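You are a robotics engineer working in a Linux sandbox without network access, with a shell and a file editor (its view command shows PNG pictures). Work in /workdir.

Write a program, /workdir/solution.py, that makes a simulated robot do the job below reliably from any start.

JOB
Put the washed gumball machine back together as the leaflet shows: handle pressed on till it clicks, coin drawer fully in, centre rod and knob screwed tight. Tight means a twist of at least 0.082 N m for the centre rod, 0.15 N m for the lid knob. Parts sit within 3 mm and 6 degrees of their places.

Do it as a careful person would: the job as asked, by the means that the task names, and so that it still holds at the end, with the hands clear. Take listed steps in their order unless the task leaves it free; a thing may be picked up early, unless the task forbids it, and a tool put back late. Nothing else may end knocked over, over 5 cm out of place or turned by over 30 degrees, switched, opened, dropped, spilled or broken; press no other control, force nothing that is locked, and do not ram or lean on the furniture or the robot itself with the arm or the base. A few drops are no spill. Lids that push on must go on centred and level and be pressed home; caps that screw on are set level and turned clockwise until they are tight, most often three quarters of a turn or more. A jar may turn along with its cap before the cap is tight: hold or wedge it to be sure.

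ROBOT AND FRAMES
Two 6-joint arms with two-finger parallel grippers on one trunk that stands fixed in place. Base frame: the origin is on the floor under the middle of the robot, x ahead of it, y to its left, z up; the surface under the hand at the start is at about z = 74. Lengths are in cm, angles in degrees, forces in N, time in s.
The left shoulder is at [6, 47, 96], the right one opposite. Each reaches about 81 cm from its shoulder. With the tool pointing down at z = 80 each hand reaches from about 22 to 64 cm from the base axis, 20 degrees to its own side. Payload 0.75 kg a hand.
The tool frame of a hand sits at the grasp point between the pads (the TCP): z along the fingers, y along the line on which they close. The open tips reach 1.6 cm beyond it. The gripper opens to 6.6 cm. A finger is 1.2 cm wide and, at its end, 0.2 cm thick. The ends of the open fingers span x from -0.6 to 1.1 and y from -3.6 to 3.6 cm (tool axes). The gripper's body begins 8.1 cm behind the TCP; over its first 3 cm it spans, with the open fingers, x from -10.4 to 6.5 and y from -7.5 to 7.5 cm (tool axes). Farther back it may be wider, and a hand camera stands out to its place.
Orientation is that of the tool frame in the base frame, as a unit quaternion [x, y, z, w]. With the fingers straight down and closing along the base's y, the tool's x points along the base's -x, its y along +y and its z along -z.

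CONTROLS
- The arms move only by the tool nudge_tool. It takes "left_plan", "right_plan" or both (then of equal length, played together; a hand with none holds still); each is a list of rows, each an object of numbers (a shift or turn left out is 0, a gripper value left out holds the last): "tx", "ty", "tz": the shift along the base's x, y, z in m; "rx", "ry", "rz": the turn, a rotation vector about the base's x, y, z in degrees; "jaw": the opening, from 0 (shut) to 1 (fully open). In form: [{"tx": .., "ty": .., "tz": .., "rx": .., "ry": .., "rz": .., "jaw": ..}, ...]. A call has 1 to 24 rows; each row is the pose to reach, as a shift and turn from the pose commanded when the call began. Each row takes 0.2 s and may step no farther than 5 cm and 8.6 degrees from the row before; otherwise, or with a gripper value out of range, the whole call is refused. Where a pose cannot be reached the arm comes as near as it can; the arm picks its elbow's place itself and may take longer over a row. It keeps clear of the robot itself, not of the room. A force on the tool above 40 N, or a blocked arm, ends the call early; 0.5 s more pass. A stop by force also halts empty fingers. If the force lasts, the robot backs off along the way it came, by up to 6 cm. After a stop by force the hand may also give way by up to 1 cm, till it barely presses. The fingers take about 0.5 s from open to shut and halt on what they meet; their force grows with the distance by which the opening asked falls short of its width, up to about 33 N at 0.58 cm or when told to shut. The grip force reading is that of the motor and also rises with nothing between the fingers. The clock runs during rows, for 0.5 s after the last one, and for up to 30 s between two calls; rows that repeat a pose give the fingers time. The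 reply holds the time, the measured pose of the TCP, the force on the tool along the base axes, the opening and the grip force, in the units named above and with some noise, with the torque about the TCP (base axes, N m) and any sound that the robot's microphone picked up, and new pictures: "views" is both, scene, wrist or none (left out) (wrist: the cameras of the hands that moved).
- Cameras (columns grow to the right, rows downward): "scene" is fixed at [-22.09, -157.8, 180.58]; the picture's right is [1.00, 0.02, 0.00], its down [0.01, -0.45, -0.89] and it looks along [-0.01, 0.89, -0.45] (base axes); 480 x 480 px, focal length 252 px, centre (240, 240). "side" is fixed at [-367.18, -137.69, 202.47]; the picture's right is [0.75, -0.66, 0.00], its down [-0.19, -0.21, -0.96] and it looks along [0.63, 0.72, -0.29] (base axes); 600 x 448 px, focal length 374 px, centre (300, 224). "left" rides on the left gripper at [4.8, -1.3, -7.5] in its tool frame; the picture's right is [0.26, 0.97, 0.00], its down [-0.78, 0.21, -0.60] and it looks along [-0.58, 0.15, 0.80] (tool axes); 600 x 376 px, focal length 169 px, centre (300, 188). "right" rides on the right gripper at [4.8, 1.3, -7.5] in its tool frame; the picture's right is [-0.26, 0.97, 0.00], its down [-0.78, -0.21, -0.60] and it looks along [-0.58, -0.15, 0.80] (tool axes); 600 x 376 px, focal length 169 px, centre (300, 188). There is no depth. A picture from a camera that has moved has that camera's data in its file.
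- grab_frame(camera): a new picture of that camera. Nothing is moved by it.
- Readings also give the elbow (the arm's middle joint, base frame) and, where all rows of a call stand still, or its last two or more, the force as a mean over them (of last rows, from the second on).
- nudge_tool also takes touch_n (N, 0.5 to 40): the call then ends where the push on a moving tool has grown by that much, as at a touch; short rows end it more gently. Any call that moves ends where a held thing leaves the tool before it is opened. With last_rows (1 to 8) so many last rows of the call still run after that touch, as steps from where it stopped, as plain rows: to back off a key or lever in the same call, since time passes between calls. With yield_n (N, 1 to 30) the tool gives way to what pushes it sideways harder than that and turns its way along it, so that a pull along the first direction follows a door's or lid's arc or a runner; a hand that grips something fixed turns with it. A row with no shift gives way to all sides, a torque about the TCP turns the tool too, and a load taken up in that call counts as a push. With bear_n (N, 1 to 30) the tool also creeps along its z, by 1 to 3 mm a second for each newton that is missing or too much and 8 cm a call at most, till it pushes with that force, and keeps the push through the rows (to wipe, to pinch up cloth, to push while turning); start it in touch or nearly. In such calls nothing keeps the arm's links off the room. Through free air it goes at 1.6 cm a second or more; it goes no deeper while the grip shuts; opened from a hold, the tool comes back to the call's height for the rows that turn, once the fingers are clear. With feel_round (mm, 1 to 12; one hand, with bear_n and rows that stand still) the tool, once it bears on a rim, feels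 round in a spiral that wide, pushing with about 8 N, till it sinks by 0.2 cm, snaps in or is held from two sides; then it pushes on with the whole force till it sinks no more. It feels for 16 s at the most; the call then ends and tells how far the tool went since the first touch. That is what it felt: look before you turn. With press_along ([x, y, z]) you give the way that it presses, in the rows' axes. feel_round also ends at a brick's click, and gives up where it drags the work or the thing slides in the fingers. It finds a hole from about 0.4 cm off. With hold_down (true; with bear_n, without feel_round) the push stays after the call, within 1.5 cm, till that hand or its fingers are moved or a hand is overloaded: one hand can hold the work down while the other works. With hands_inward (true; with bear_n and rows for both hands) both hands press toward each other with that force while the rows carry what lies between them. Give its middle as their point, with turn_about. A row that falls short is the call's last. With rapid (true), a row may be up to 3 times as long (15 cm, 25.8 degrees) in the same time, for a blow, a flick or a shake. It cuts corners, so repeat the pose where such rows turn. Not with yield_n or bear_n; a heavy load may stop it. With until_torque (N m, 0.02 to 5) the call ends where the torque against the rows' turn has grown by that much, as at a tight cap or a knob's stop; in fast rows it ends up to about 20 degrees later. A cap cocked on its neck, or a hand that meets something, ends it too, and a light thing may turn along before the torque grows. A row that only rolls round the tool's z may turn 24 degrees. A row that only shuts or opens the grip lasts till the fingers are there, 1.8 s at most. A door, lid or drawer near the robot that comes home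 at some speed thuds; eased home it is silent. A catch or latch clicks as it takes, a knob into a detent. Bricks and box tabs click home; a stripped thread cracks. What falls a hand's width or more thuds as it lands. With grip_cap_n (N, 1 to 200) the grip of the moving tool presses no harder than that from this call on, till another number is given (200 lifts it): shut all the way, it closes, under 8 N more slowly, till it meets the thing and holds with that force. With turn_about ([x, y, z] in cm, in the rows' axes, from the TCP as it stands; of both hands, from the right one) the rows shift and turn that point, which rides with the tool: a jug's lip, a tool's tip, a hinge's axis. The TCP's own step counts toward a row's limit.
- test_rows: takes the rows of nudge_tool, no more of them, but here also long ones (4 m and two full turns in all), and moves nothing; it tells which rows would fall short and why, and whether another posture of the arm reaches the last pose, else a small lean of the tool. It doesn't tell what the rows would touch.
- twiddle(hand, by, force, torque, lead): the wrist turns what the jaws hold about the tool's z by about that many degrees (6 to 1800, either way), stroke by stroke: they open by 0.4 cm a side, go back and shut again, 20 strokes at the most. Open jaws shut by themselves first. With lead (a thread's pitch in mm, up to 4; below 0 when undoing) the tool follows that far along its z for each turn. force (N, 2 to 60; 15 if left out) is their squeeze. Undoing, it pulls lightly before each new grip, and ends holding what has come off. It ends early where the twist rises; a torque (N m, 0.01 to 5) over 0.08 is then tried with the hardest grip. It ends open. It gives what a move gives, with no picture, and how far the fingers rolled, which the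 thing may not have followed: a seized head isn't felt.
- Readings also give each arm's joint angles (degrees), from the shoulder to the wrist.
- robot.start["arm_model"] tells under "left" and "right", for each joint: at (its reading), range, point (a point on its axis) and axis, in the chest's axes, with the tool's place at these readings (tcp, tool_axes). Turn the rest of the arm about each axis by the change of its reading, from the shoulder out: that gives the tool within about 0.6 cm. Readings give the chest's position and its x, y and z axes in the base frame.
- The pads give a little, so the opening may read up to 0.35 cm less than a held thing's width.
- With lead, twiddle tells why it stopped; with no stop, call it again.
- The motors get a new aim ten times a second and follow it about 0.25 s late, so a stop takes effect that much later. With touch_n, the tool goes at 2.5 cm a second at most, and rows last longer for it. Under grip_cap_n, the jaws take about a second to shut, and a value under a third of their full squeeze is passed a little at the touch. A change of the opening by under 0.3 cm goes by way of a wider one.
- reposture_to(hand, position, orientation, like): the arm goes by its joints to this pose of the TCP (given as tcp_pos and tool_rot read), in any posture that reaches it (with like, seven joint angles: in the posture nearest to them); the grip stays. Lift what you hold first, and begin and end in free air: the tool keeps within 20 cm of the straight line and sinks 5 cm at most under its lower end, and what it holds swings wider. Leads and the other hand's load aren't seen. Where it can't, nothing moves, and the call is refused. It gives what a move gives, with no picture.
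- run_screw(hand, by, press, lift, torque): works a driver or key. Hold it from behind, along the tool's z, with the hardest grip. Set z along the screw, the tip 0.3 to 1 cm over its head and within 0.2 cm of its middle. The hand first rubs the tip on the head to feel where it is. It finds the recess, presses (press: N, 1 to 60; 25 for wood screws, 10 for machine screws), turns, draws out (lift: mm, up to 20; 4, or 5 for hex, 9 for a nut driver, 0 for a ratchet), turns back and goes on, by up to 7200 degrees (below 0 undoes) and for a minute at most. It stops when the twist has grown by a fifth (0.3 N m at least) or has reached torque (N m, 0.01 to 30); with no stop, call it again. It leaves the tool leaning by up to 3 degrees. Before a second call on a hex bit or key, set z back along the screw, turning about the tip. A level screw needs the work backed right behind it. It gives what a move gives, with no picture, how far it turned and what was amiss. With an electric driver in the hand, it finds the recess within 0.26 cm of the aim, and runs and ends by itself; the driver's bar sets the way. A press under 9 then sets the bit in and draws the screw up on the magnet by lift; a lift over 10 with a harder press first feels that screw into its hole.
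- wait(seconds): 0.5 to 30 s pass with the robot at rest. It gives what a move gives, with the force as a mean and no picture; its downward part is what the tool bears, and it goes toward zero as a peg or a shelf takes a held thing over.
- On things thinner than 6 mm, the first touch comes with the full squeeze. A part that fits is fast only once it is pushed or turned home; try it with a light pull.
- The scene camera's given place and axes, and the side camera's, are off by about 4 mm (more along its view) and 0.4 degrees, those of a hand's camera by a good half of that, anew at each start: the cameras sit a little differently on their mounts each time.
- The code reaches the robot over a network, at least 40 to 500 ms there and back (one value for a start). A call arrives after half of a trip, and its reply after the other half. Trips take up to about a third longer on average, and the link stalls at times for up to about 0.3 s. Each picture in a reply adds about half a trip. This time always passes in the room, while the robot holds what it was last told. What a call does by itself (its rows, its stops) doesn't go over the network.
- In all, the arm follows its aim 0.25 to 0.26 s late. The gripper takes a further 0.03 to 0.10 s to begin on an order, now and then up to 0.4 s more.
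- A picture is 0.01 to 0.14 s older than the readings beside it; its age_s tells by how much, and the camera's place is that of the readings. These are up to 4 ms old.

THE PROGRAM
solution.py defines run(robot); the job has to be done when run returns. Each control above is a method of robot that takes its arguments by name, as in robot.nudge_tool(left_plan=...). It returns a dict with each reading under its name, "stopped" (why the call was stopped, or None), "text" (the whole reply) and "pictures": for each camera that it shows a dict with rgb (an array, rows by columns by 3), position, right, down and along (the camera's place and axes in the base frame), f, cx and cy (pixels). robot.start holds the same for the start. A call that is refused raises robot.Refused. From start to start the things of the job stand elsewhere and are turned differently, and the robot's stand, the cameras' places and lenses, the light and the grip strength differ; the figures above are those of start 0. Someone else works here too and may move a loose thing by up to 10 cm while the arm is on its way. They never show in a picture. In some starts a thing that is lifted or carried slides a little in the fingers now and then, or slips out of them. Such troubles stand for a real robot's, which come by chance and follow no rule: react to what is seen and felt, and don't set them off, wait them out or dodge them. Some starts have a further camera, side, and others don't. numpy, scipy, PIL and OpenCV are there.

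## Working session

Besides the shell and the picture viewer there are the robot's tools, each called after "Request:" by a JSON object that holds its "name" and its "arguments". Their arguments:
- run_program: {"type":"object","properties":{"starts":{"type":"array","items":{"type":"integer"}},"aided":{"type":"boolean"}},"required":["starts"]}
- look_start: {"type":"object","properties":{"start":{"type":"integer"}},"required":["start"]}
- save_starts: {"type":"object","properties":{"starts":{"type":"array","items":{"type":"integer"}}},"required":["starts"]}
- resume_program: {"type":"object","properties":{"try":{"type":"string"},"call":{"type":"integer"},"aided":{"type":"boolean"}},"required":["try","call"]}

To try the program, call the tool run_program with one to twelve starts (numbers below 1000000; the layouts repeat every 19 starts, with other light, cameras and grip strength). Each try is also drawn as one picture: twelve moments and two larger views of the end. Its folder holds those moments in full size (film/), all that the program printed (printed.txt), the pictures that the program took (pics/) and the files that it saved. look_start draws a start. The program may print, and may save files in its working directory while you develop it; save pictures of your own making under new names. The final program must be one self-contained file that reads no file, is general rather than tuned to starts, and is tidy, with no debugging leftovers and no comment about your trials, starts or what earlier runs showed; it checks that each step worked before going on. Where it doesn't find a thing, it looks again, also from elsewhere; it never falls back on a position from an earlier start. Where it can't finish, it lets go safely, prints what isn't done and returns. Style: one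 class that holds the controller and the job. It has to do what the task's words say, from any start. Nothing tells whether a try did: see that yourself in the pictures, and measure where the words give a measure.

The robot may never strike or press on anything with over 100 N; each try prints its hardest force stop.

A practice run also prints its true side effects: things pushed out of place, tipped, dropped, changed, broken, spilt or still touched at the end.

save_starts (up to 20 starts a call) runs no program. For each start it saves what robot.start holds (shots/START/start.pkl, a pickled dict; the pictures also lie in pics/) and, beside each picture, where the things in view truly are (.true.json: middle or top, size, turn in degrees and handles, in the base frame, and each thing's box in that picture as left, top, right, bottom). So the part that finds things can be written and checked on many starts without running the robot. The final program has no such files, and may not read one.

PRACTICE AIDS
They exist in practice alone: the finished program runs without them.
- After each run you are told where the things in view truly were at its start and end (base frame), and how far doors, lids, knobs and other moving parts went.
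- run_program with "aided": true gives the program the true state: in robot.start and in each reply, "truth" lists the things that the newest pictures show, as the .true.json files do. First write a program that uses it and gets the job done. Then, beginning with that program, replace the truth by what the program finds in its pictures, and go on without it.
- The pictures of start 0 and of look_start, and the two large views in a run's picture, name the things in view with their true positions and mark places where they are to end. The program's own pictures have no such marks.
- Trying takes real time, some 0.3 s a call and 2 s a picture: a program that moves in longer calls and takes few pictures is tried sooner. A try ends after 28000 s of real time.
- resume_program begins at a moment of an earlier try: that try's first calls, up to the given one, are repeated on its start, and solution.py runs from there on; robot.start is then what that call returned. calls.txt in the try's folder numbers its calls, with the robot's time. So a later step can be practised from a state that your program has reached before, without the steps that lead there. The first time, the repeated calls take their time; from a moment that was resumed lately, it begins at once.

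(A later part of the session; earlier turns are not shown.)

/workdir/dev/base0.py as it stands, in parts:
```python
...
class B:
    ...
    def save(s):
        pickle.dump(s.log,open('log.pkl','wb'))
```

```bash
cd /workdir; ls -R runs/003_start4; head -c 5000 runs/003_start4/printed.txt | tail -c 2800; cat runs/003_start4/calls.txt
```

```text
runs/003_start4:
calls.txt
film
film.png
log.pkl
pics
printed.txt
solution.py

runs/003_start4/film:
00_0s.png
01_0s.png
02_0s.png
03_6s.png
04_6s.png
05_6s.png
06_6s.png
07_6s.png
08_6s.png
09_11s.png
10_11s.png
11_11s.png

runs/003_start4/pics:
000_left.json
000_left.png
000_right.json
000_right.png
000_scene.json
000_scene.png
000_side.json
000_side.png
003_right.json
003_right.png
005_right.json
005_right.png
008_right.json
008_right.png
010_right.json
010_right.png
012_right.json
012_right.png
014_right.json
014_right.png
016_right.json
016_right.png
018_right.json
018_right.png
.3], 'size': [42.0, 19.3, 26.5], 'yaw': -86.0, 'tilt': 0, 'foot_top_z': [74.0, 100.5]}]
time_s: 3.5
left_tcp_pos: [35.05, 34.66, 105.1]
left_tool_rot: [-0.001, 1.0, -0.002, -0.004]
left_contact_force: [10.6, -5.4, 4.3]
left_moment: [0.05, -0.15, 0.06]
left_finger_gap: 6.62
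left_grasp_force: 0.0
left_joint angles: [22.8, -7.9, 0.0, 100.7, 0.4, 87.7, 22.8]
left_elbow: [7.37, 46.46, 126.3]
right_tcp_pos: [52.12, -7.96, 99.76]
right_tool_rot: [-0.003, 0.977, 0.001, 0.212]
right_contact_force: [-20.6, -21.9, -9.0]
right_moment: [0.33, -0.16, 0.09]
right_finger_gap: 6.61
right_grasp_force: 0.1
right_joint angles: [45.8, 42.0, 0.0, 41.0, -17.4, 79.7, 46.0]
right_elbow: [22.81, -29.42, 114.42]
right joints allow a turn about the tool's z of: [120.0, -220.0]
chest position: [0.0, 0.0, 96.01]
chest axes: [[1.0, 0.0, 0.0], [0.0, 1.0, 0.0], [0.0, 0.0, 1.0]]
taken dict_keys(['stopped', 'text', 'taken', 'truth', 'pictures'])
time_s: 4.6
left_tcp_pos: [35.04, 34.67, 105.1]
left_tool_rot: [-0.001, 1.0, -0.002, -0.005]
left_contact_force: [11.0, -5.1, 2.2]
left_moment: [0.03, -0.14, 0.06]
left_finger_gap: 6.62
left_grasp_force: 0.2
left_joint angles: [22.8, -8.0, 0.0, 100.8, 0.4, 87.7, 22.8]
left_elbow: [7.37, 46.46, 126.3]
right_tcp_pos: [54.28, -6.76, 99.63]
right_tool_rot: [-0.003, 0.976, 0.001, 0.218]
right_contact_force: [-11.5, -11.7, -3.5]
right_moment: [0.21, -0.41, 0.03]
right_finger_gap: 6.61
right_grasp_force: 0.1
right_joint angles: [45.3, 55.4, 0.0, 16.0, -17.4, 90.1, 42.0]
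right_elbow: [25.9, -26.79, 108.2]
right hand out of reach, approached as far as the arm can: row 1 (row 1: the arm is stretched; short by 2.1 cm and 0.0 degrees)
right joints allow a turn about the tool's z of: [130.0, -210.0]
chest position: [0.0, 0.0, 96.01]
chest axes: [[1.0, 0.0, 0.0], [0.0, 1.0, 0.0], [0.0, 0.0, 1.0]]
taken dict_keys(['stopped', 'text', 'taken', 'truth', 'pictures'])
time_s: 5.5
left_tcp_pos: [35.02, 34.67, 105.09]
left_tool_rot: [-0.001, 1.0, -0.002, -0.005]
left_contact_force: [9.4, -4.6, 2.0]
left_moment: [0.03, -0.13, 0.02]
left_finger_gap: 6.62
left_grasp_force: 0.1
left_joint angles: [22.8, -8.0, 0.0, 100.8, 0.4, 87.7, 22.8]
left_elbow: [7.37, 46.46, 126.3]
right_tcp_pos: [54.29, -6.73, 99.54]
right_tool_rot: [-0.003, 0.976, 0.001, 0.218]
right_contact_force: [-9.9, -9.4, -1.7]
right_moment: [0.22, -0.34, 0.07]
right_finger_gap: 6.61
right_grasp_force: 0.1
right_joint angles: [45.3, 55.9, 0.0, 15.1, -17.4, 90.5, 41.9]
right_elbow: [25.82, -26.8, 107.94]
right hand out of reach, approached as far as the arm can: row 1 (row 1: the arm is stretched; short by 4.3 cm and 0.0 degrees)
right joints allow a turn about the tool's z of: [130.0, -210.0]
chest position: [0.0, 0.0, 96.01]
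chest axes: [[1.0, 0.0, 0.0], [0.0, 1.0, 0.0], [0.0, 0.0, 1.0]]
taken dict_keys([1 2.1 s nudge_tool
2 3.5 s nudge_tool
3 3.6 s grab_frame
4 4.6 s nudge_tool
5 4.7 s grab_frame
6 5.5 s nudge_tool
7 5.5 s grab_frame
8 6.3 s nudge_tool
9 6.4 s grab_frame
10 7.2 s nudge_tool
11 7.3 s grab_frame
12 8.1 s nudge_tool
13 8.1 s grab_frame
14 8.9 s nudge_tool
15 9.0 s grab_frame
16 10.4 s nudge_tool
17 10.4 s grab_frame
```

View /workdir/runs/003_start4/film.png

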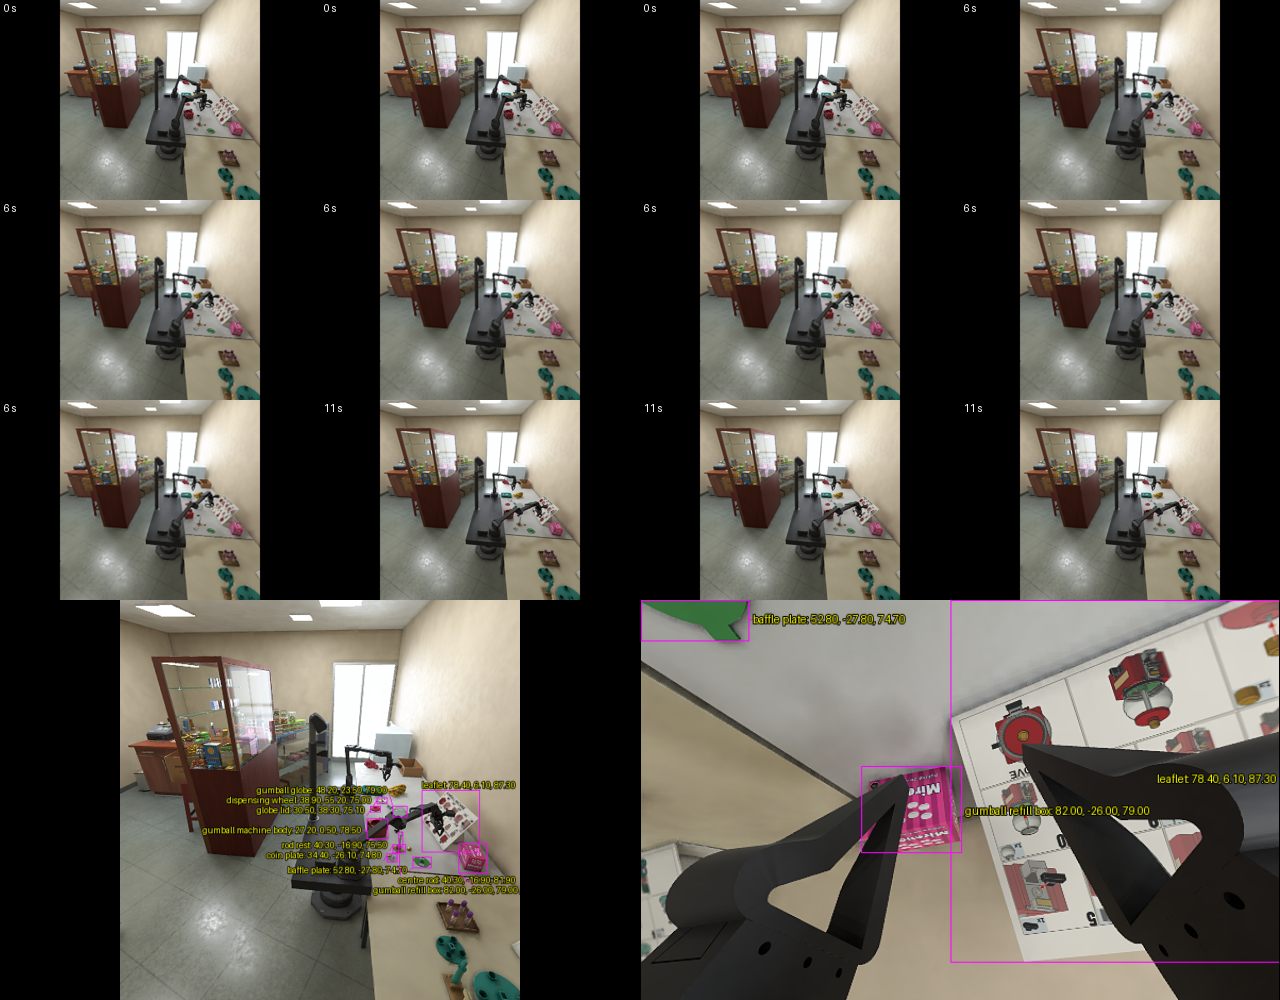

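```bash
cd /workdir; cat > dev/show.py <<'EOF'
import sys
from PIL import Image, ImageDraw
def sheet(files,out,cols=2,scale=1.5,rot=True,crop=None,labels=None):
    ims=[]
    for i,f in enumerate(files):
        im=Image.open(f).convert('RGB') if isinstance(f,str) else Image.fromarray(f)
        if rot: im=im.rotate(180)
        if crop: im=im.crop(crop)
        im=im.resize((int(im.width*scale),int(im.height*scale)),Image.BICUBIC)
        ImageDraw.Draw(im).text((4,4),labels[i] if labels else (f.split('/')[-1] if isinstance(f,str) else str(i)),fill=(255,255,0))
        ims.append(im)
    w=max(i.width for i in ims);h=max(i.height for i in ims)
    rows=(len(ims)+cols-1)//cols
    S=Image.new('RGB',(w*cols,h*rows))
    for i,im in enumerate(ims): S.paste(im,((i%cols)*w,(i//cols)*h))
    S.save(out)
if __name__=='__main__':
    sheet(sys.argv[4:],sys.argv[1],int(sys.argv[2]),float(sys.argv[3]))
EOF
python3 dev/show.py /tmp/a.png 2 1.5 runs/003_start4/pics/0{05,12,14,16}_right.png
```

```text
(no output)
```

View /tmp/a.png

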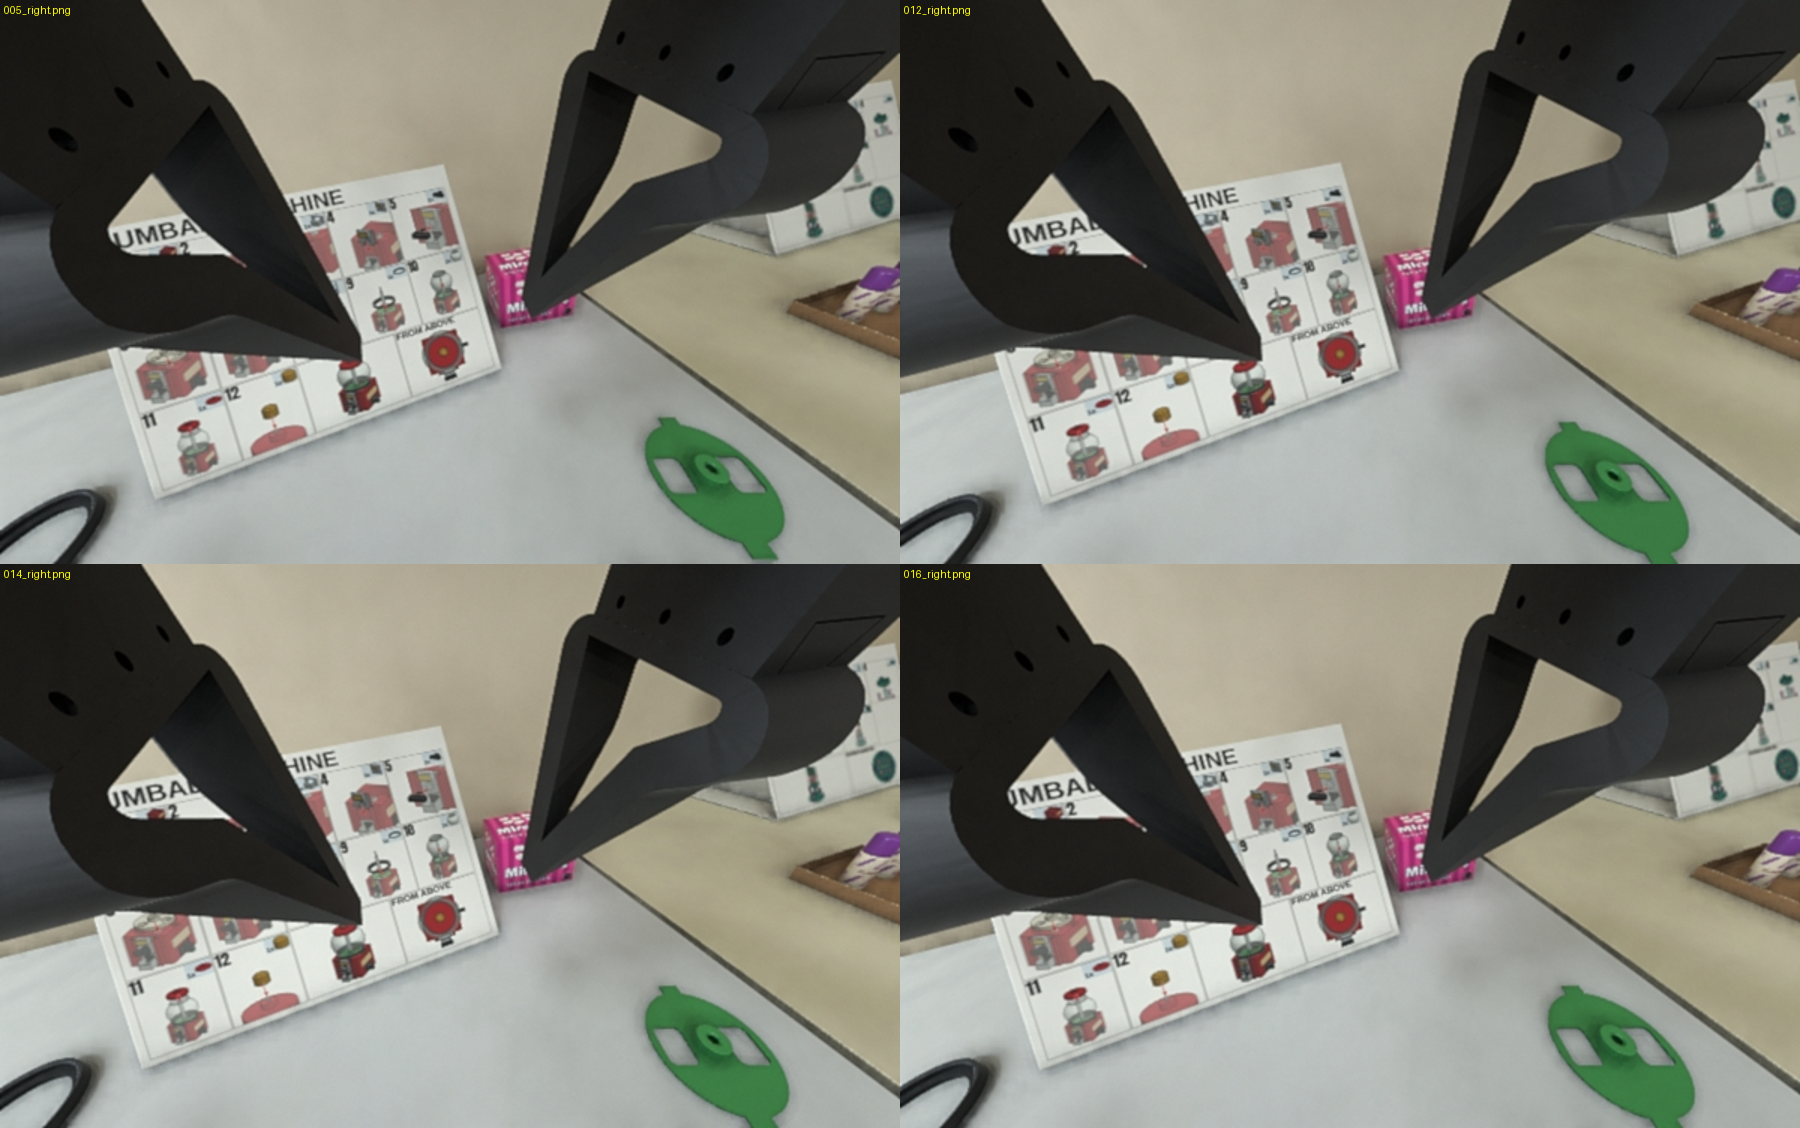

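```bash
cd /workdir; python3 -c "
import pickle,numpy as np
np.set_printoptions(precision=3,suppress=True)
for s in (0,4,7,13):
  d=pickle.load(open(f'shots/{s}/start.pkl','rb'))
  for h in ('left','right'):
    m=d['arm_model'][h]; P=np.array(m['point']);A=np.array(m['axis']);t=np.array(m['tcp'])
    print(s,h,m['at'],'upper',np.linalg.norm(P[3]-P[1]),'fore',np.linalg.norm(P[5]-P[3]),'tool',np.linalg.norm(t-P[5]), 'off',np.cross(P[5]-P[3],A[4]), np.cross(t-P[5],A[6]), t+d['chest position']-np.array(d[h+'_tcp_pos']))
    u=P[3]-P[1]; print('   upper elev from vertical',np.degrees(np.arctan2(np.hypot(u[0],u[1]),u[2])), 'fore', np.degrees(np.arctan2(np.hypot(*(P[5]-P[3])[:2]),(P[5]-P[3])[2])))
"
```

```text
0 left [51.15, 13.08, 0.0, 80.07, 0.0, 87.63, 51.1] upper 30.584031781307058 fore 30.001258306944393 tool 19.971852693228037 off [-0. -0. -0.] [ 0.008 -0.01  -0.   ] [0.02 0.05 0.  ]
   upper elev from vertical 24.319962781718058 fore 93.15272643382865
0 right [51.42, 14.71, 0.0, 71.06, 0.07, 94.77, 51.24] upper 30.581321096381693 fore 29.99580637355829 tool 19.980845827942318 off [-0.008  0.006  0.005] [-0.002  0.004 -0.   ] [ 0.    0.04 -0.01]
   upper elev from vertical 25.941426036248142 fore 85.75563874891232
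4 left [43.18, 17.9, 0.0, 80.15, -0.03, 82.76, 43.05] upper 30.586222388519964 fore 29.99496624435507 tool 19.97190526714965 off [ 0.001 -0.     0.006] [-0.002 -0.01  -0.   ] [-0.01  0.    0.01]
   upper elev from vertical 29.120760206947583 fore 98.04920579203127
4 right [43.59, 19.56, 0.0, 77.71, 0.04, 83.48, 43.44] upper 30.588528895649755 fore 29.998548298209368 tool 19.971627374853558 off [ 0.001 -0.002 -0.006] [ 0.    0.01 -0.  ] [-0.01  0.03  0.  ]
   upper elev from vertical 30.779214201136423 fore 97.27736793470544
7 left [42.72, 16.32, 0.0, 82.41, 0.05, 81.97, 42.64] upper 30.587685430578105 fore 30.000163332888704 tool 19.97137451453955 off [0.005 0.004 0.006] [-0.004 -0.012 -0.   ] [-0.01 -0.01  0.  ]
   upper elev from vertical 27.547054168362354 fore 98.742799341033
7 right [49.98, 6.35, 0.0, 72.04, -0.07, 102.09, 49.89] upper 30.58715580108749 fore 30.004516326713215 tool 19.97065096585487 off [ 0.006 -0.004 -0.002] [-0.002  0.008 -0.   ] [-0.01 -0.03 -0.01]
   upper elev from vertical 17.57142741683398 fore 78.4063271881159
13 left [54.59, 29.59, 0.0, 61.76, -0.04, 89.49, 54.47] upper 30.58403178130705 fore 30.00618269623779 tool 19.972128078900358 off [ 0.004  0.003 -0.   ] [ 0.004 -0.01  -0.   ] [0. 0. 0.]
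   upper elev from vertical 40.80562150530384 fore 91.35584725360476
13 right [10.14, -3.05, 0.0, 102.33, -0.15, 81.35, 9.95] upper 30.580781546585758 fore 30.00486960478249 tool 19.971204270148558 off [ 0.    -0.     0.002] [ 0.     0.008 -0.   ] [0.   0.02 0.  ]
   upper elev from vertical 8.175408031145816 fore 99.28277601510027
```

```bash
cd /workdir; cat > dev/kin.py <<'EOF'
import numpy as np
from scipy.spatial.transform import Rotation as Rot
def rz(a):
    c,s=np.cos(np.radians(a)),np.sin(np.radians(a)); return np.array([[c,-s,0],[s,c,0],[0,0,1.]])
def ry(a):
    c,s=np.cos(np.radians(a)),np.sin(np.radians(a)); return np.array([[c,0,s],[0,1.,0],[-s,0,c]])
def rx(a):
    c,s=np.cos(np.radians(a)),np.sin(np.radians(a)); return np.array([[1.,0,0],[0,c,-s],[0,s,c]])
DOWN = np.diag([-1., 1., -1.])
SG={'left':-1,'right':1}
SH={'left':np.array([6,47,96.]),'right':np.array([6,-47,96.])}
L1,L2,L3,BEND=30.585,30.0,19.97,11.23
LO=np.array([-175,-104,2,-175,-105,-175.]);HI=np.array([175,70,178,175,126,175.])
def fk(h,q):
    s=SG[h]; A=rz(s*q[0])
    e=SH[h]+A@ry(q[1]+BEND)[:,2]*L1
    F=A@ry(q[1]+q[2]); w=e+F[:,2]*L2
    R=F@rz(s*q[3])@ry(q[4])@rz(s*q[5])
    return w+R[:,2]*L3,R,e,w
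def ik(h,p,R):
    s=SG[h]; w=np.asarray(p,float)-R[:,2]*L3-SH[h]
    d=np.linalg.norm(w)
    if d>L1+L2-1e-6 or d<5: return []
    az=np.degrees(np.arctan2(w[1],w[0])); el=np.degrees(np.arctan2(np.hypot(w[0],w[1]),w[2]))
    a=np.degrees(np.arccos((L1*L1+d*d-L2*L2)/(2*L1*d))); b=np.degrees(np.arccos((L2*L2+d*d-L1*L1)/(2*L2*d)))
    q2=el-a-BEND; q4=el+b-q2
    M=(rz(az)@ry(el+b)).T@R
    out=[]
    for f in (1,-1):
        q6=f*np.degrees(np.arccos(np.clip(M[2,2],-1,1)))
        q5=np.degrees(np.arctan2(f*M[1,2],f*M[0,2])); q7=np.degrees(np.arctan2(f*M[2,1],-f*M[2,0]))
        q=np.array([s*az,q2,q4,s*q5,q6,s*q7])
        out.append(q)
    return out
def margin(q): return min((q-LO).min(),(HI-q).min())
EOF
python3 -c "
import sys; sys.path.insert(0,'dev')
from kin import *
import pickle
np.set_printoptions(precision=2,suppress=True)
for tag,h,p,t,l in pickle.load(open('runs/003_start4/log.pkl','rb')):
  for h in ('left','right'):
    q=np.delete(l[h+'_joint angles'],2); P,R,e,w=fk(h,q); Rm=Rot.from_quat(l[h+'_tool_rot']).as_matrix()
    print(P-l[h+'_tcp_pos'],Rot.from_matrix(R@Rm.T).as_rotvec(degrees=True), ik(h,l[h+'_tcp_pos'],Rm)[0]-q)
"
```

```text
[-0.   -0.02 -0.  ] [ 0.05  0.16 -0.1 ] [-0.03 -0.12  0.12 -0.01 -0.17  0.07]
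[-0.   -0.05  0.03] [ 0.07  0.   -0.03] [ 0.04  0.17 -0.25 -0.05  0.13 -0.03]
[-0.04 -0.01  0.  ] [ 0.05  0.04 -0.1 ] [-0.07  0.03 -0.02  0.03 -0.06  0.03]
[-0.04  0.02 -0.  ] [ 0.06 -0.    0.08] [-0.02  0.79 -1.58 -0.06  0.81 -0.21]
[-0.02 -0.01  0.01] [ 0.05  0.04 -0.1 ] [-0.05 -0.01  0.03  0.03 -0.08  0.04]
[-0.02  0.02  0.04] [0.06 0.01 0.05] [-0.01  0.2  -0.31 -0.07  0.15 -0.02]
[-0.01 -0.02  0.01] [ 0.05  0.04 -0.1 ] [-0.06 -0.03  0.06  0.03 -0.09  0.03]
[-0.04  0.   -0.01] [-0.09  0.04  0.02] [-0.04  0.07 -0.15  0.04 -0.01 -0.  ]
[-0.   -0.03  0.01] [ 0.05  0.04 -0.1 ] [-0.07 -0.06  0.08  0.03 -0.09  0.02]
[ 0.03 -0.02 -0.  ] [-0.01 -0.06 -0.01] [ 0.01  0.21 -0.44  0.04  0.25 -0.06]
[0.02 0.01 0.01] [ 0.05  0.04 -0.1 ] [ 0.01 -0.06  0.09  0.03 -0.09  0.1 ]Traceback (most recent call last):
  File "<string>", line 9, in <module>
    print(P-l[h+'_tcp_pos'],Rot.from_matrix(R@Rm.T).as_rotvec(degrees=True), ik(h,l[h+'_tcp_pos'],Rm)[0]-q)
                                                                             ~~~~~~~~~~~~~~~~~~~~~~~~^^^
IndexError: list index out of range
```

```bash
cd /workdir; cat > dev/base1.py <<'EOF'
import pickle
class B:
    def __init__(s, robot):
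        s.r = robot; s.last = robot.start; s.log=[]
    def pos(s,h): return np.array(s.last[h+'_tcp_pos'],float)
    def rot(s,h): return Rot.from_quat(s.last[h+'_tool_rot']).as_matrix()
    def q(s,h): return np.delete(s.last[h+'_joint angles'],2)
    def path(s,h,poses,jaw=None,**kw):
        p0,R0=s.pos(h),s.rot(h)
        for c in range(0,len(poses),24):
            rows=[]
            for p,R in poses[c:c+24]:
                d=(p-p0)/100; w=Rot.from_matrix(R@R0.T).as_rotvec(degrees=True)
                row=dict(tx=d[0],ty=d[1],tz=d[2],rx=w[0],ry=w[1],rz=w[2])
                if jaw is not None: row['jaw']=jaw
                rows.append({k:float(v) for k,v in row.items()})
            p0,R0=p,R
            s.last=s.r.nudge_tool(**{h+'_plan':rows},**kw)
            if s.last['stopped']: print('STOP',s.last['stopped']); break
        return s.last
    def move(s,h,p=None,R=None,jaw=None,step=4.5,hold=1,**kw):
        p0,R0=s.pos(h),s.rot(h)
        d=np.zeros(3) if p is None else np.array(p,float)-p0
        w=np.zeros(3) if R is None else Rot.from_matrix(R@R0.T).as_rotvec(degrees=True)
        n=int(max(1,np.ceil(np.linalg.norm(d)/step),np.ceil(np.linalg.norm(w)/8.)))
        P=[(p0+d*i/n,Rot.from_rotvec(w*i/n,degrees=True).as_matrix()@R0) for i in range(1,n+1)]
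        return s.path(h,P+[P[-1]]*hold,jaw,**kw)
    def jmove(s,h,q1,zmin=None,jaw=None):
        q0=s.q(h); pa,Ra,_,_=fk(h,q0); pb,Rb,_,_=fk(h,q1)
        P=[];lp,lR=pa,Ra
        T=np.linspace(0,1,200)[1:]
        for t in T:
            _,R,_,_=fk(h,q0+(q1-q0)*t); p=pa+(pb-pa)*t
            if np.linalg.norm(p-lp)>4 or np.linalg.norm(Rot.from_matrix(R@lR.T).as_rotvec(degrees=True))>6.5 or t==1:
                P.append((p,R));lp,lR=p,R
        return s.path(h,P+[P[-1]],jaw)
    def snap(s,h,tag):
        r=s.r.grab_frame(camera=h)
        p=r['pictures'][h]
        s.log.append((tag,h,p,r.get('truth'),{k:v for k,v in s.last.items() if k!='pictures'}))
        return r
    def save(s):
        pickle.dump(s.log,open('log.pkl','wb'))
    def truth(s,name):
        return [t for t in s.r.start['truth'] if t['name']==name][0]
def best_ik(h,p,R,q0=None):
    c=[q for q in ik(h,p,R) if margin(q)>3 and q[2]>10]
    if not c: return None
    return c[0] if q0 is None else min(c,key=lambda q:np.abs(q-q0).sum())
EOF
cat dev/kin.py dev/base1.py > solution.py; cat >> solution.py <<'EOF'

def run(robot):
    b=B(robot)
    c=np.array([75.5,6.1,87.3]); A=rz(4); up=A@np.array([np.sin(np.radians(27)),0,np.cos(np.radians(27))]); lf=A[:,1]; nrm=np.cross(up,lf)
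    if nrm[0]>0: nrm=-nrm
    for h,us in (('right',(-16,-8,0)),('left',(16,8))):
      o='left' if h=='right' else 'right'
      b.move(o,b.pos(o)*[1,1,0]+[0,0,104]); b.move(o,[35,-35*SG[o],104],DOWN)
      b.move(h,b.pos(h)*[1,1,0]+[0,0,102])
      for u in us:
        for v in (7,-1,-9):
          T=c+lf*u+up*v
          for pit in ((60,65,70,75) if v>-5 else (45,50,55,60)):
            az=np.degrees(np.arctan2(*(T-SH[h])[1::-1]))*0.4
            R=rz(az)@ry(-pit)@DOWN
            cam=T-R[:,2]*14.5
            p=cam-R@np.array([4.8,1.3*SG[h],-7.5])
            q=best_ik(h,p,R,b.q(h))
            if q is not None: break
          print(h,u,v,pit,p,q,(p-c)@nrm)
          if q is None: continue
          b.move(h,p,R); b.snap(h,'leaf %d %d'%(u,v))
      b.move(h,[48,b.pos(h)[1],103],None)
    b.save()
EOF
```

```text
(no output)
```

Request:
{"name": "run_program", "arguments": {"starts": [4]}}

```text
start 4: the program ran to its end; ended at 29 s after 28 calls; force stops 0; side effects: none; picture: runs/004_start4/film.png
truly, at the start (base frame, cm): gumball machine body middle [27.2, 0.5, 78.5], turned -161.0 degrees; coin drawer middle [33.1, 16.5, 75.3], turned 70.0 degrees; gumball chute middle [44.2, 41.3, 75.7], turned 118.0 degrees; coin plate middle [34.4, -26.1, 74.8], turned 55.0 degrees; dispensing wheel middle [38.9, 55.2, 75.0], turned -83.0 degrees; baffle plate middle [52.8, -27.8, 74.7], turned 163.0 degrees; globe ring middle [65.7, 36.8, 74.8], turned -76.0 degrees; gumball globe middle [48.2, 23.5, 79.0], turned 57.0 degrees; globe lid middle [30.5, 38.3, 75.1], turned -163.0 degrees; turning handle middle [42.7, 2.9, 75.2], turned 167.0 degrees; centre rod middle [40.3, -16.9, 81.9], turned -69.0 degrees; lid knob middle [47.6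, -16.9, 74.9], turned -110.0 degrees; rod rest middle [40.3, -16.9, 75.5], turned -69.0 degrees; leaflet middle [78.4, 6.1, 87.3], turned -86.0 degrees
truly, at the end (base frame, cm): gumball machine body middle [27.2, 0.5, 78.5], turned -161.0 degrees; coin plate middle [34.4, -26.1, 74.8], turned 55.0 degrees; dispensing wheel middle [38.9, 55.2, 75.0], turned -83.0 degrees; baffle plate middle [52.8, -27.8, 74.7], turned 163.0 degrees; globe ring middle [65.7, 36.8, 74.8], turned -76.0 degrees; gumball globe middle [48.2, 23.5, 79.0], turned 57.0 degrees; globe lid middle [30.5, 38.3, 75.1], turned -163.0 degrees; turning handle middle [42.7, 2.9, 75.2], turned 167.0 degrees; centre rod middle [40.3, -16.9, 81.9], turned -69.0 degrees; lid knob middle [47.6, -16.9, 74.9], turned -110.0 degrees; leaflet middle [78.4, 6.1, 87.3], turned -86.0 degrees; rod rest middle [40.3, -16.9, 75.5], turned -69.0 degrees; purple tube lolly middle [55.0, -63.1, 78.4], turned -102.0 degrees
right -16 7 75 [ 74.60616026 -11.94525004  99.98522295] [ 32.35693982  59.11549791  33.04955687 -57.72633069  24.88714942
  61.01052091] 7.675022682015076
right -16 -1 60 [ 72.82153242 -11.8762957   94.06591541] [ 32.51587663  61.12406047  31.20745115 -34.0571942   34.29221899
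  40.24972365] 6.569669151583273
right -16 -9 50 [ 70.57088098 -11.87706177  87.45746788] [ 32.87632517  62.44068467  35.81027032 -27.52060054  36.9985212
  36.65124745] 5.570004561360292
right -8 7 75 [74.13017957 -4.14091655 99.98522295] None 7.613025053347447
right -8 -1 75 [70.52752854 -4.43578881 92.85717076] [ 39.8401276   66.63908467  31.79767726 -73.38298723  26.89772137
  78.90373198] 7.597450622836448
right -8 -9 60 [68.73118983 -4.29466082 86.93786322] None 6.498020288756536
right 0 7 75 [73.65269101  3.680528   99.98522295] None 7.551304169396484
right 0 -1 75 [70.05333871  3.38259034 92.85717076] None 7.532988236069434
right 0 -9 60 [68.24500304  3.57996883 86.93786322] None 6.440725065504149
left 16 7 60 [ 74.09671655  24.05700179 101.19396761] [ 22.05965144  43.82707554  50.64443504 -26.49801575  28.94230742
  30.9053216 ] 6.438928227050932
left 16 -1 60 [70.48769568 23.83077781 94.06591541] [ 23.64809169  39.98005522  71.75525487 -56.22390514  16.24485232
  63.07098085] 6.424748801876767
left 16 -9 45 [68.96330742 23.29323245 87.6248013 ] [ 23.79191118  45.67360478  65.74463062 -24.41273339  26.69818093
  32.96577944] 4.888885777321645
left 8 7 65 [ 74.07926628  16.31470869 100.84565088] [ 28.79776252  52.12012728  38.70720205 -35.78486358  30.37544454
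  40.17509925] 6.777516577153224
left 8 -1 60 [71.11757433 15.98135662 94.06591541] [ 30.14476216  48.82963293  55.08446878 -45.47535358  24.38185002
  53.04294075] 6.352758727897858
left 8 -9 45 [69.58268109 15.36492849 87.6248013 ] [ 30.23828494  55.89306571  45.92528982 -22.91397524  37.0925617
  32.61218442] 4.8311357453371375
```

```bash
cd /workdir; ls runs/004_start4/pics/*.png; python3 dev/show.py /tmp/a.png 3 1.0 runs/004_start4/pics/0[0-9][1-9]_*.png runs/004_start4/pics/0[1-9]0_*.png
```

```text
runs/004_start4/pics/000_left.png
runs/004_start4/pics/000_right.png
runs/004_start4/pics/000_scene.png
runs/004_start4/pics/000_side.png
runs/004_start4/pics/006_right.png
runs/004_start4/pics/008_right.png
runs/004_start4/pics/010_right.png
runs/004_start4/pics/012_right.png
runs/004_start4/pics/020_left.png
runs/004_start4/pics/022_left.png
runs/004_start4/pics/024_left.png
runs/004_start4/pics/026_left.png
runs/004_start4/pics/029_left.png
runs/004_start4/pics/031_left.png
```

View /tmp/a.png

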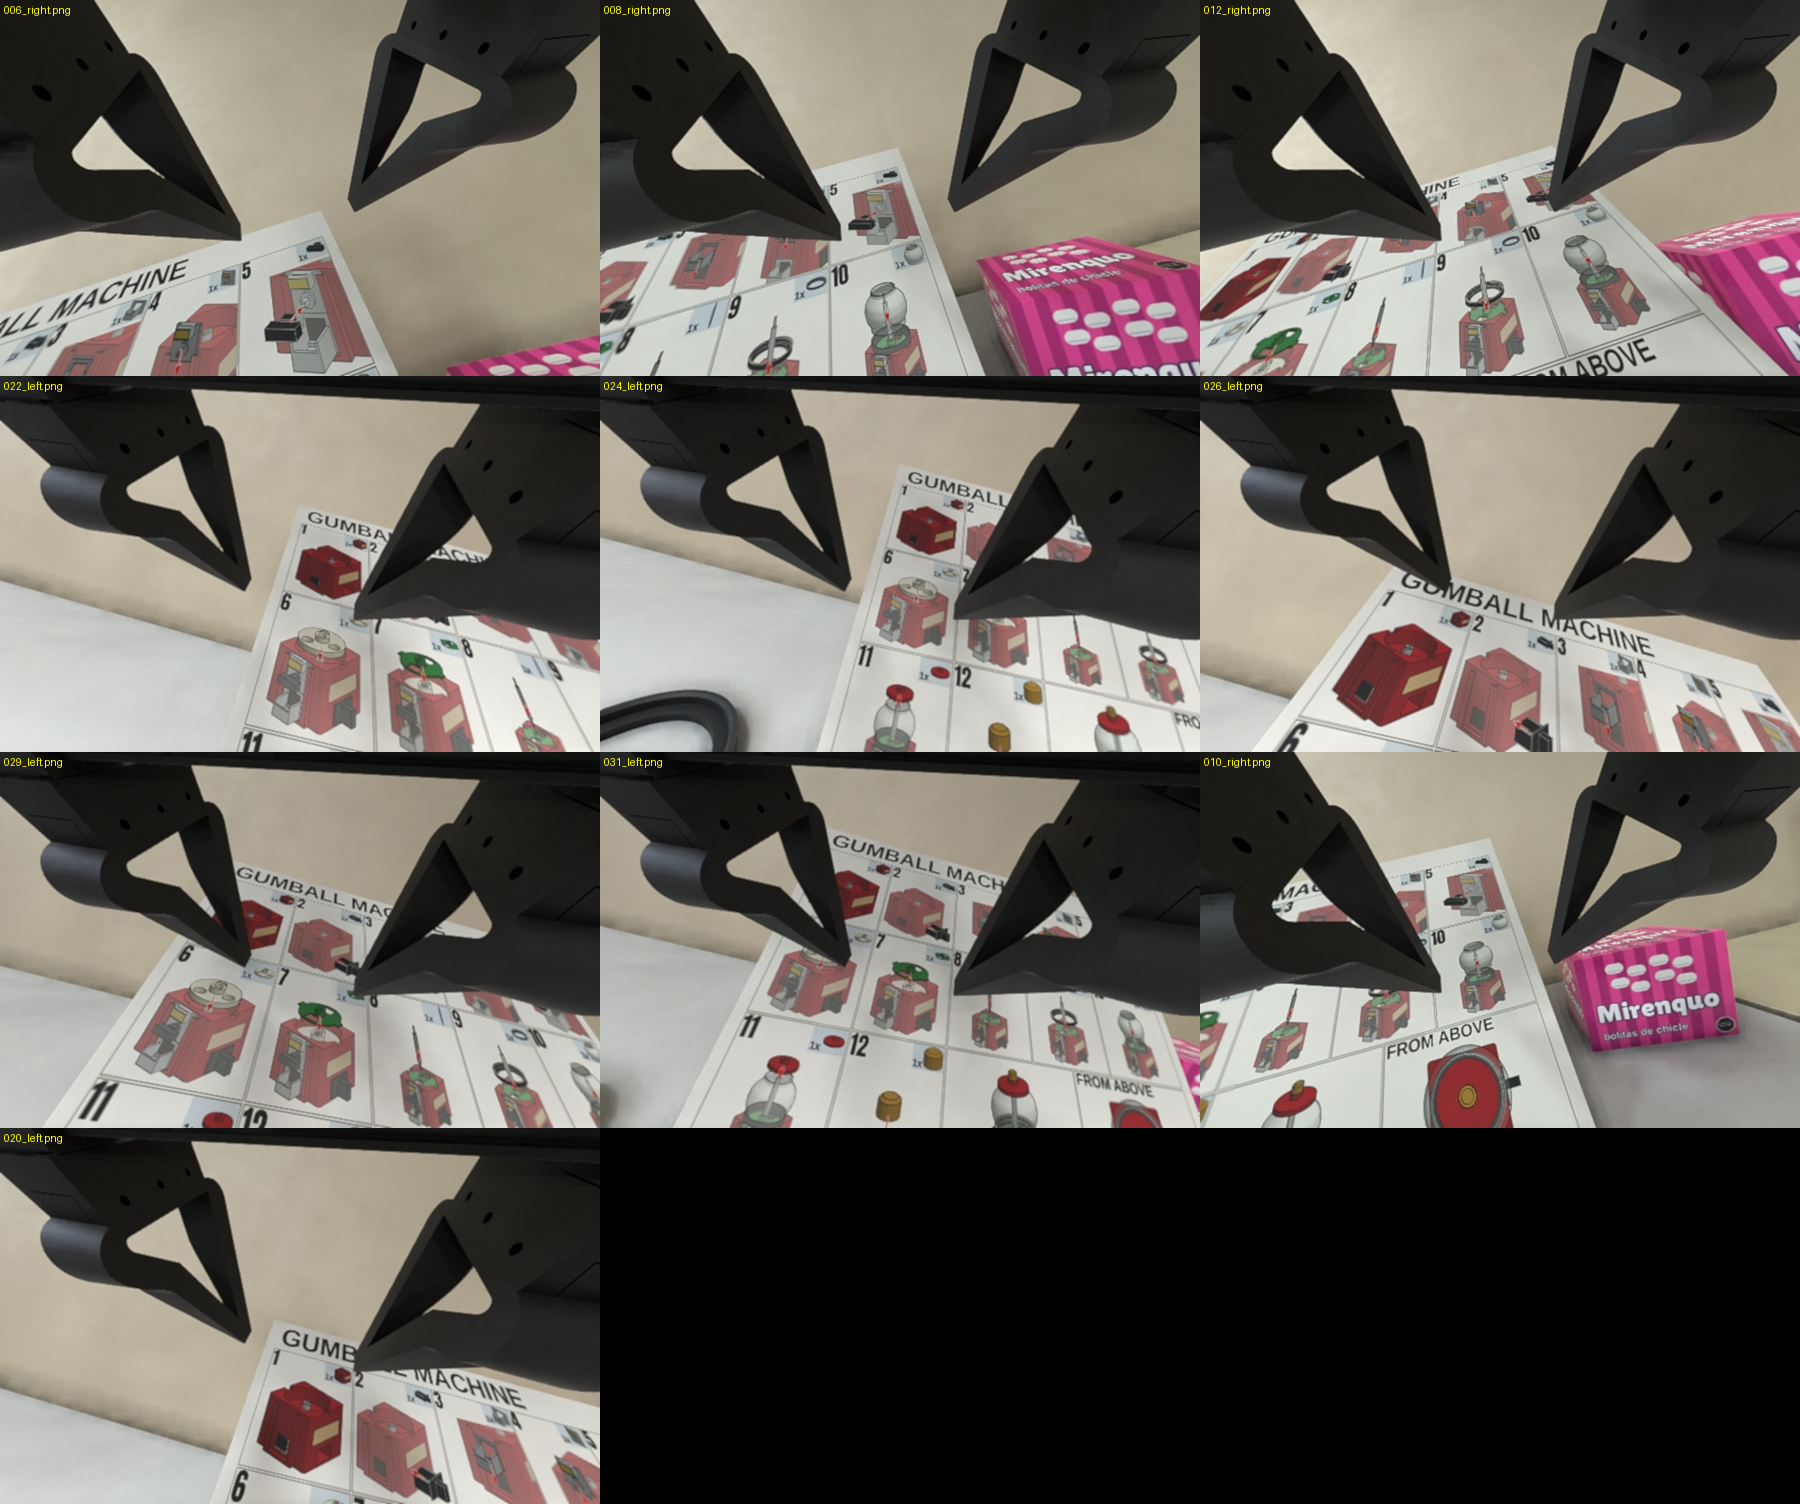

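```bash
cd /workdir; cat > /tmp/rect.py <<'EOF'
import sys; sys.path.insert(0,'dev')
from kin import *
import pickle,cv2
L=pickle.load(open('runs/004_start4/log.pkl','rb'))
c=np.array([75.5,6.1,87.3]); A=rz(4); up=A@np.array([np.sin(np.radians(27)),0,np.cos(np.radians(27))]); lf=A[:,1]
def rect(p,u0,u1,v0,v1,s=50):
    U,V=np.meshgrid(np.arange(u0,u1,-1/s),np.arange(v0,v1,-1/s))
    X=c+U[...,None]*lf+V[...,None]*up-p['position']
    z=X@p['along']; x=X@p['right']/z*p['f']+p['cx']-.5; y=X@p['down']/z*p['f']+p['cy']-.5
    return cv2.remap(p['rgb'],x.astype('f4'),y.astype('f4'),cv2.INTER_LANCZOS4)
D={t:p for t,h,p,_,_ in L}
a=rect(D['leaf 16 7'],22,-4,12,1,70); b=rect(D['leaf -16 7'],4,-22,12,1,70)
cv2.imwrite('/tmp/a.png',np.vstack([a,b])[...,::-1])
EOF
python3 /tmp/rect.py
```

```text
(no output)
```

View /tmp/a.png

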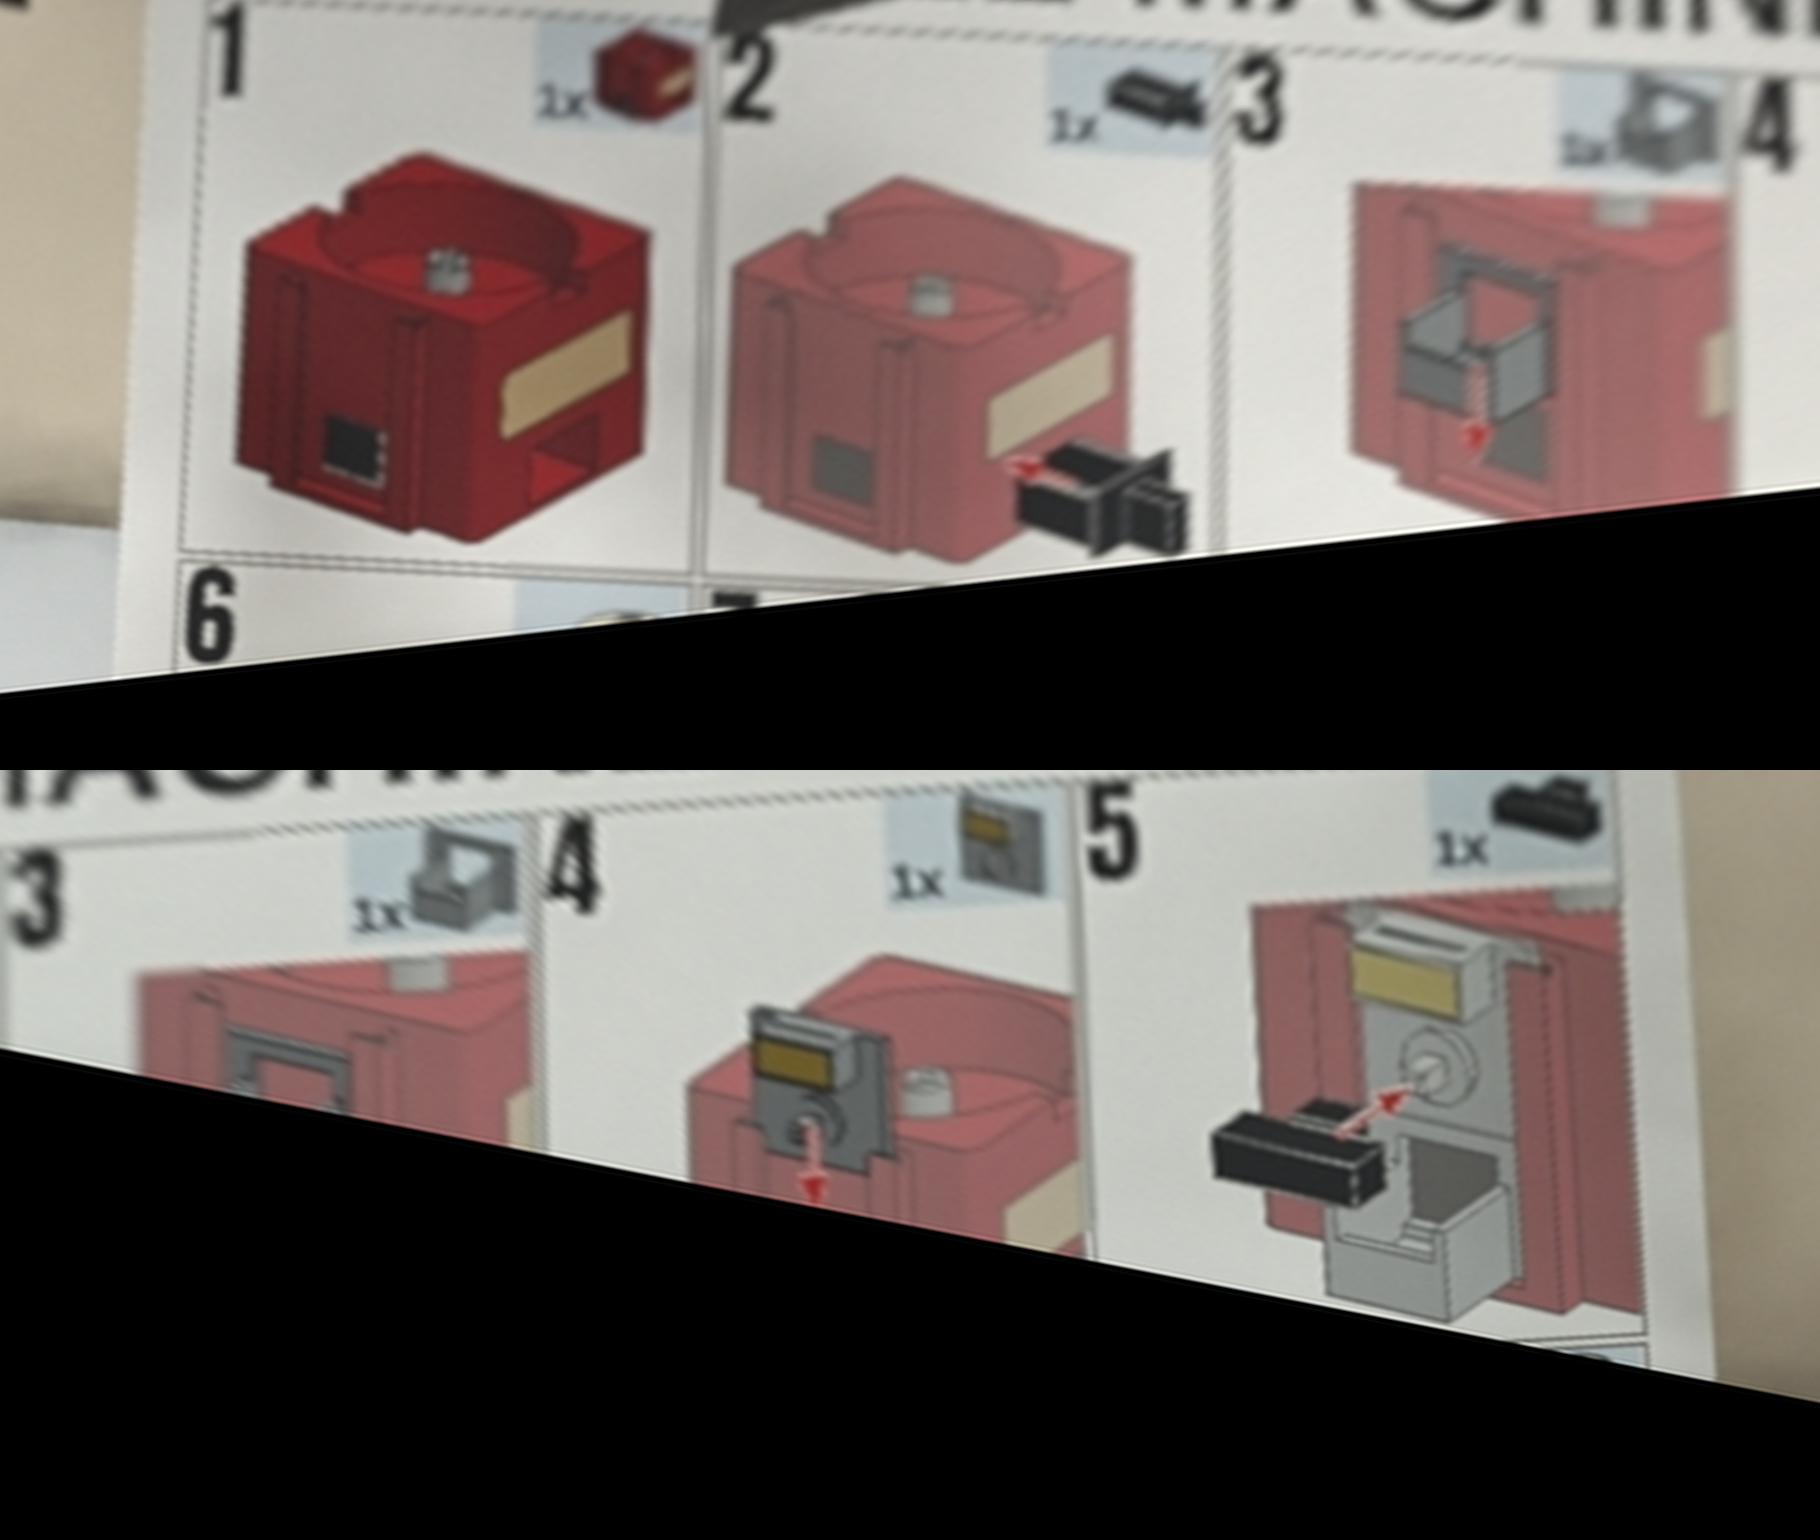

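```bash
cd /workdir; python3 -c "
import cv2,numpy as np
for s in range(19):
  o=[]
  for c in ('left','right'):
    g=cv2.imread(f'shots/{s}/pics/000_{c}.png',0).astype('f4')
    gr=lambda g:np.hypot(cv2.Sobel(g,5,1,0),cv2.Sobel(g,5,0,1))
    a=gr(g);b=gr(cv2.GaussianBlur(g,(0,0),2)); m=a>np.percentile(a,99)
    o.append('%s sharp %.2f mean %d noise %.2f'%(c,a[m].mean()/b[m].mean(),g.mean(),np.median(np.abs(cv2.Laplacian(g,5)))))
  print(s,o)
"; python3 -c "
import sys; sys.path.insert(0,'dev')
from show import sheet
sheet([f'shots/{s}/pics/000_right.png' for s in range(19)],'/tmp/a.png',4,0.75,labels=[str(s) for s in range(19)])"
```

```text
0 ['left sharp 2.34 mean 83 noise 3.00', 'right sharp 3.08 mean 76 noise 3.00']
1 ['left sharp 2.97 mean 113 noise 3.00', 'right sharp 2.95 mean 89 noise 3.00']
2 ['left sharp 2.95 mean 119 noise 3.00', 'right sharp 2.84 mean 115 noise 3.00']
3 ['left sharp 3.60 mean 113 noise 3.00', 'right sharp 2.56 mean 95 noise 3.00']
4 ['left sharp 2.32 mean 110 noise 3.00', 'right sharp 2.65 mean 113 noise 3.00']
5 ['left sharp 2.76 mean 111 noise 3.00', 'right sharp 3.77 mean 106 noise 3.00']
6 ['left sharp 2.94 mean 118 noise 3.00', 'right sharp 3.20 mean 103 noise 3.00']
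7 ['left sharp 2.10 mean 106 noise 3.00', 'right sharp 2.42 mean 87 noise 3.00']
8 ['left sharp 3.38 mean 99 noise 3.00', 'right sharp 2.83 mean 97 noise 3.00']
9 ['left sharp 2.14 mean 115 noise 3.00', 'right sharp 3.82 mean 94 noise 3.00']
10 ['left sharp 3.82 mean 116 noise 3.00', 'right sharp 3.03 mean 113 noise 3.00']
11 ['left sharp 2.25 mean 107 noise 3.00', 'right sharp 2.70 mean 94 noise 3.00']
12 ['left sharp 2.66 mean 104 noise 3.00', 'right sharp 3.96 mean 82 noise 3.00']
13 ['left sharp 3.22 mean 111 noise 3.00', 'right sharp 2.60 mean 99 noise 3.00']
14 ['left sharp 2.87 mean 130 noise 3.00', 'right sharp 2.78 mean 123 noise 3.00']
15 ['left sharp 2.88 mean 126 noise 3.00', 'right sharp 2.37 mean 103 noise 3.00']
16 ['left sharp 2.52 mean 100 noise 3.00', 'right sharp 2.76 mean 88 noise 3.00']
17 ['left sharp 3.48 mean 120 noise 3.00', 'right sharp 3.13 mean 115 noise 3.00']
18 ['left sharp 2.34 mean 116 noise 3.00', 'right sharp 3.10 mean 104 noise 3.00']
```

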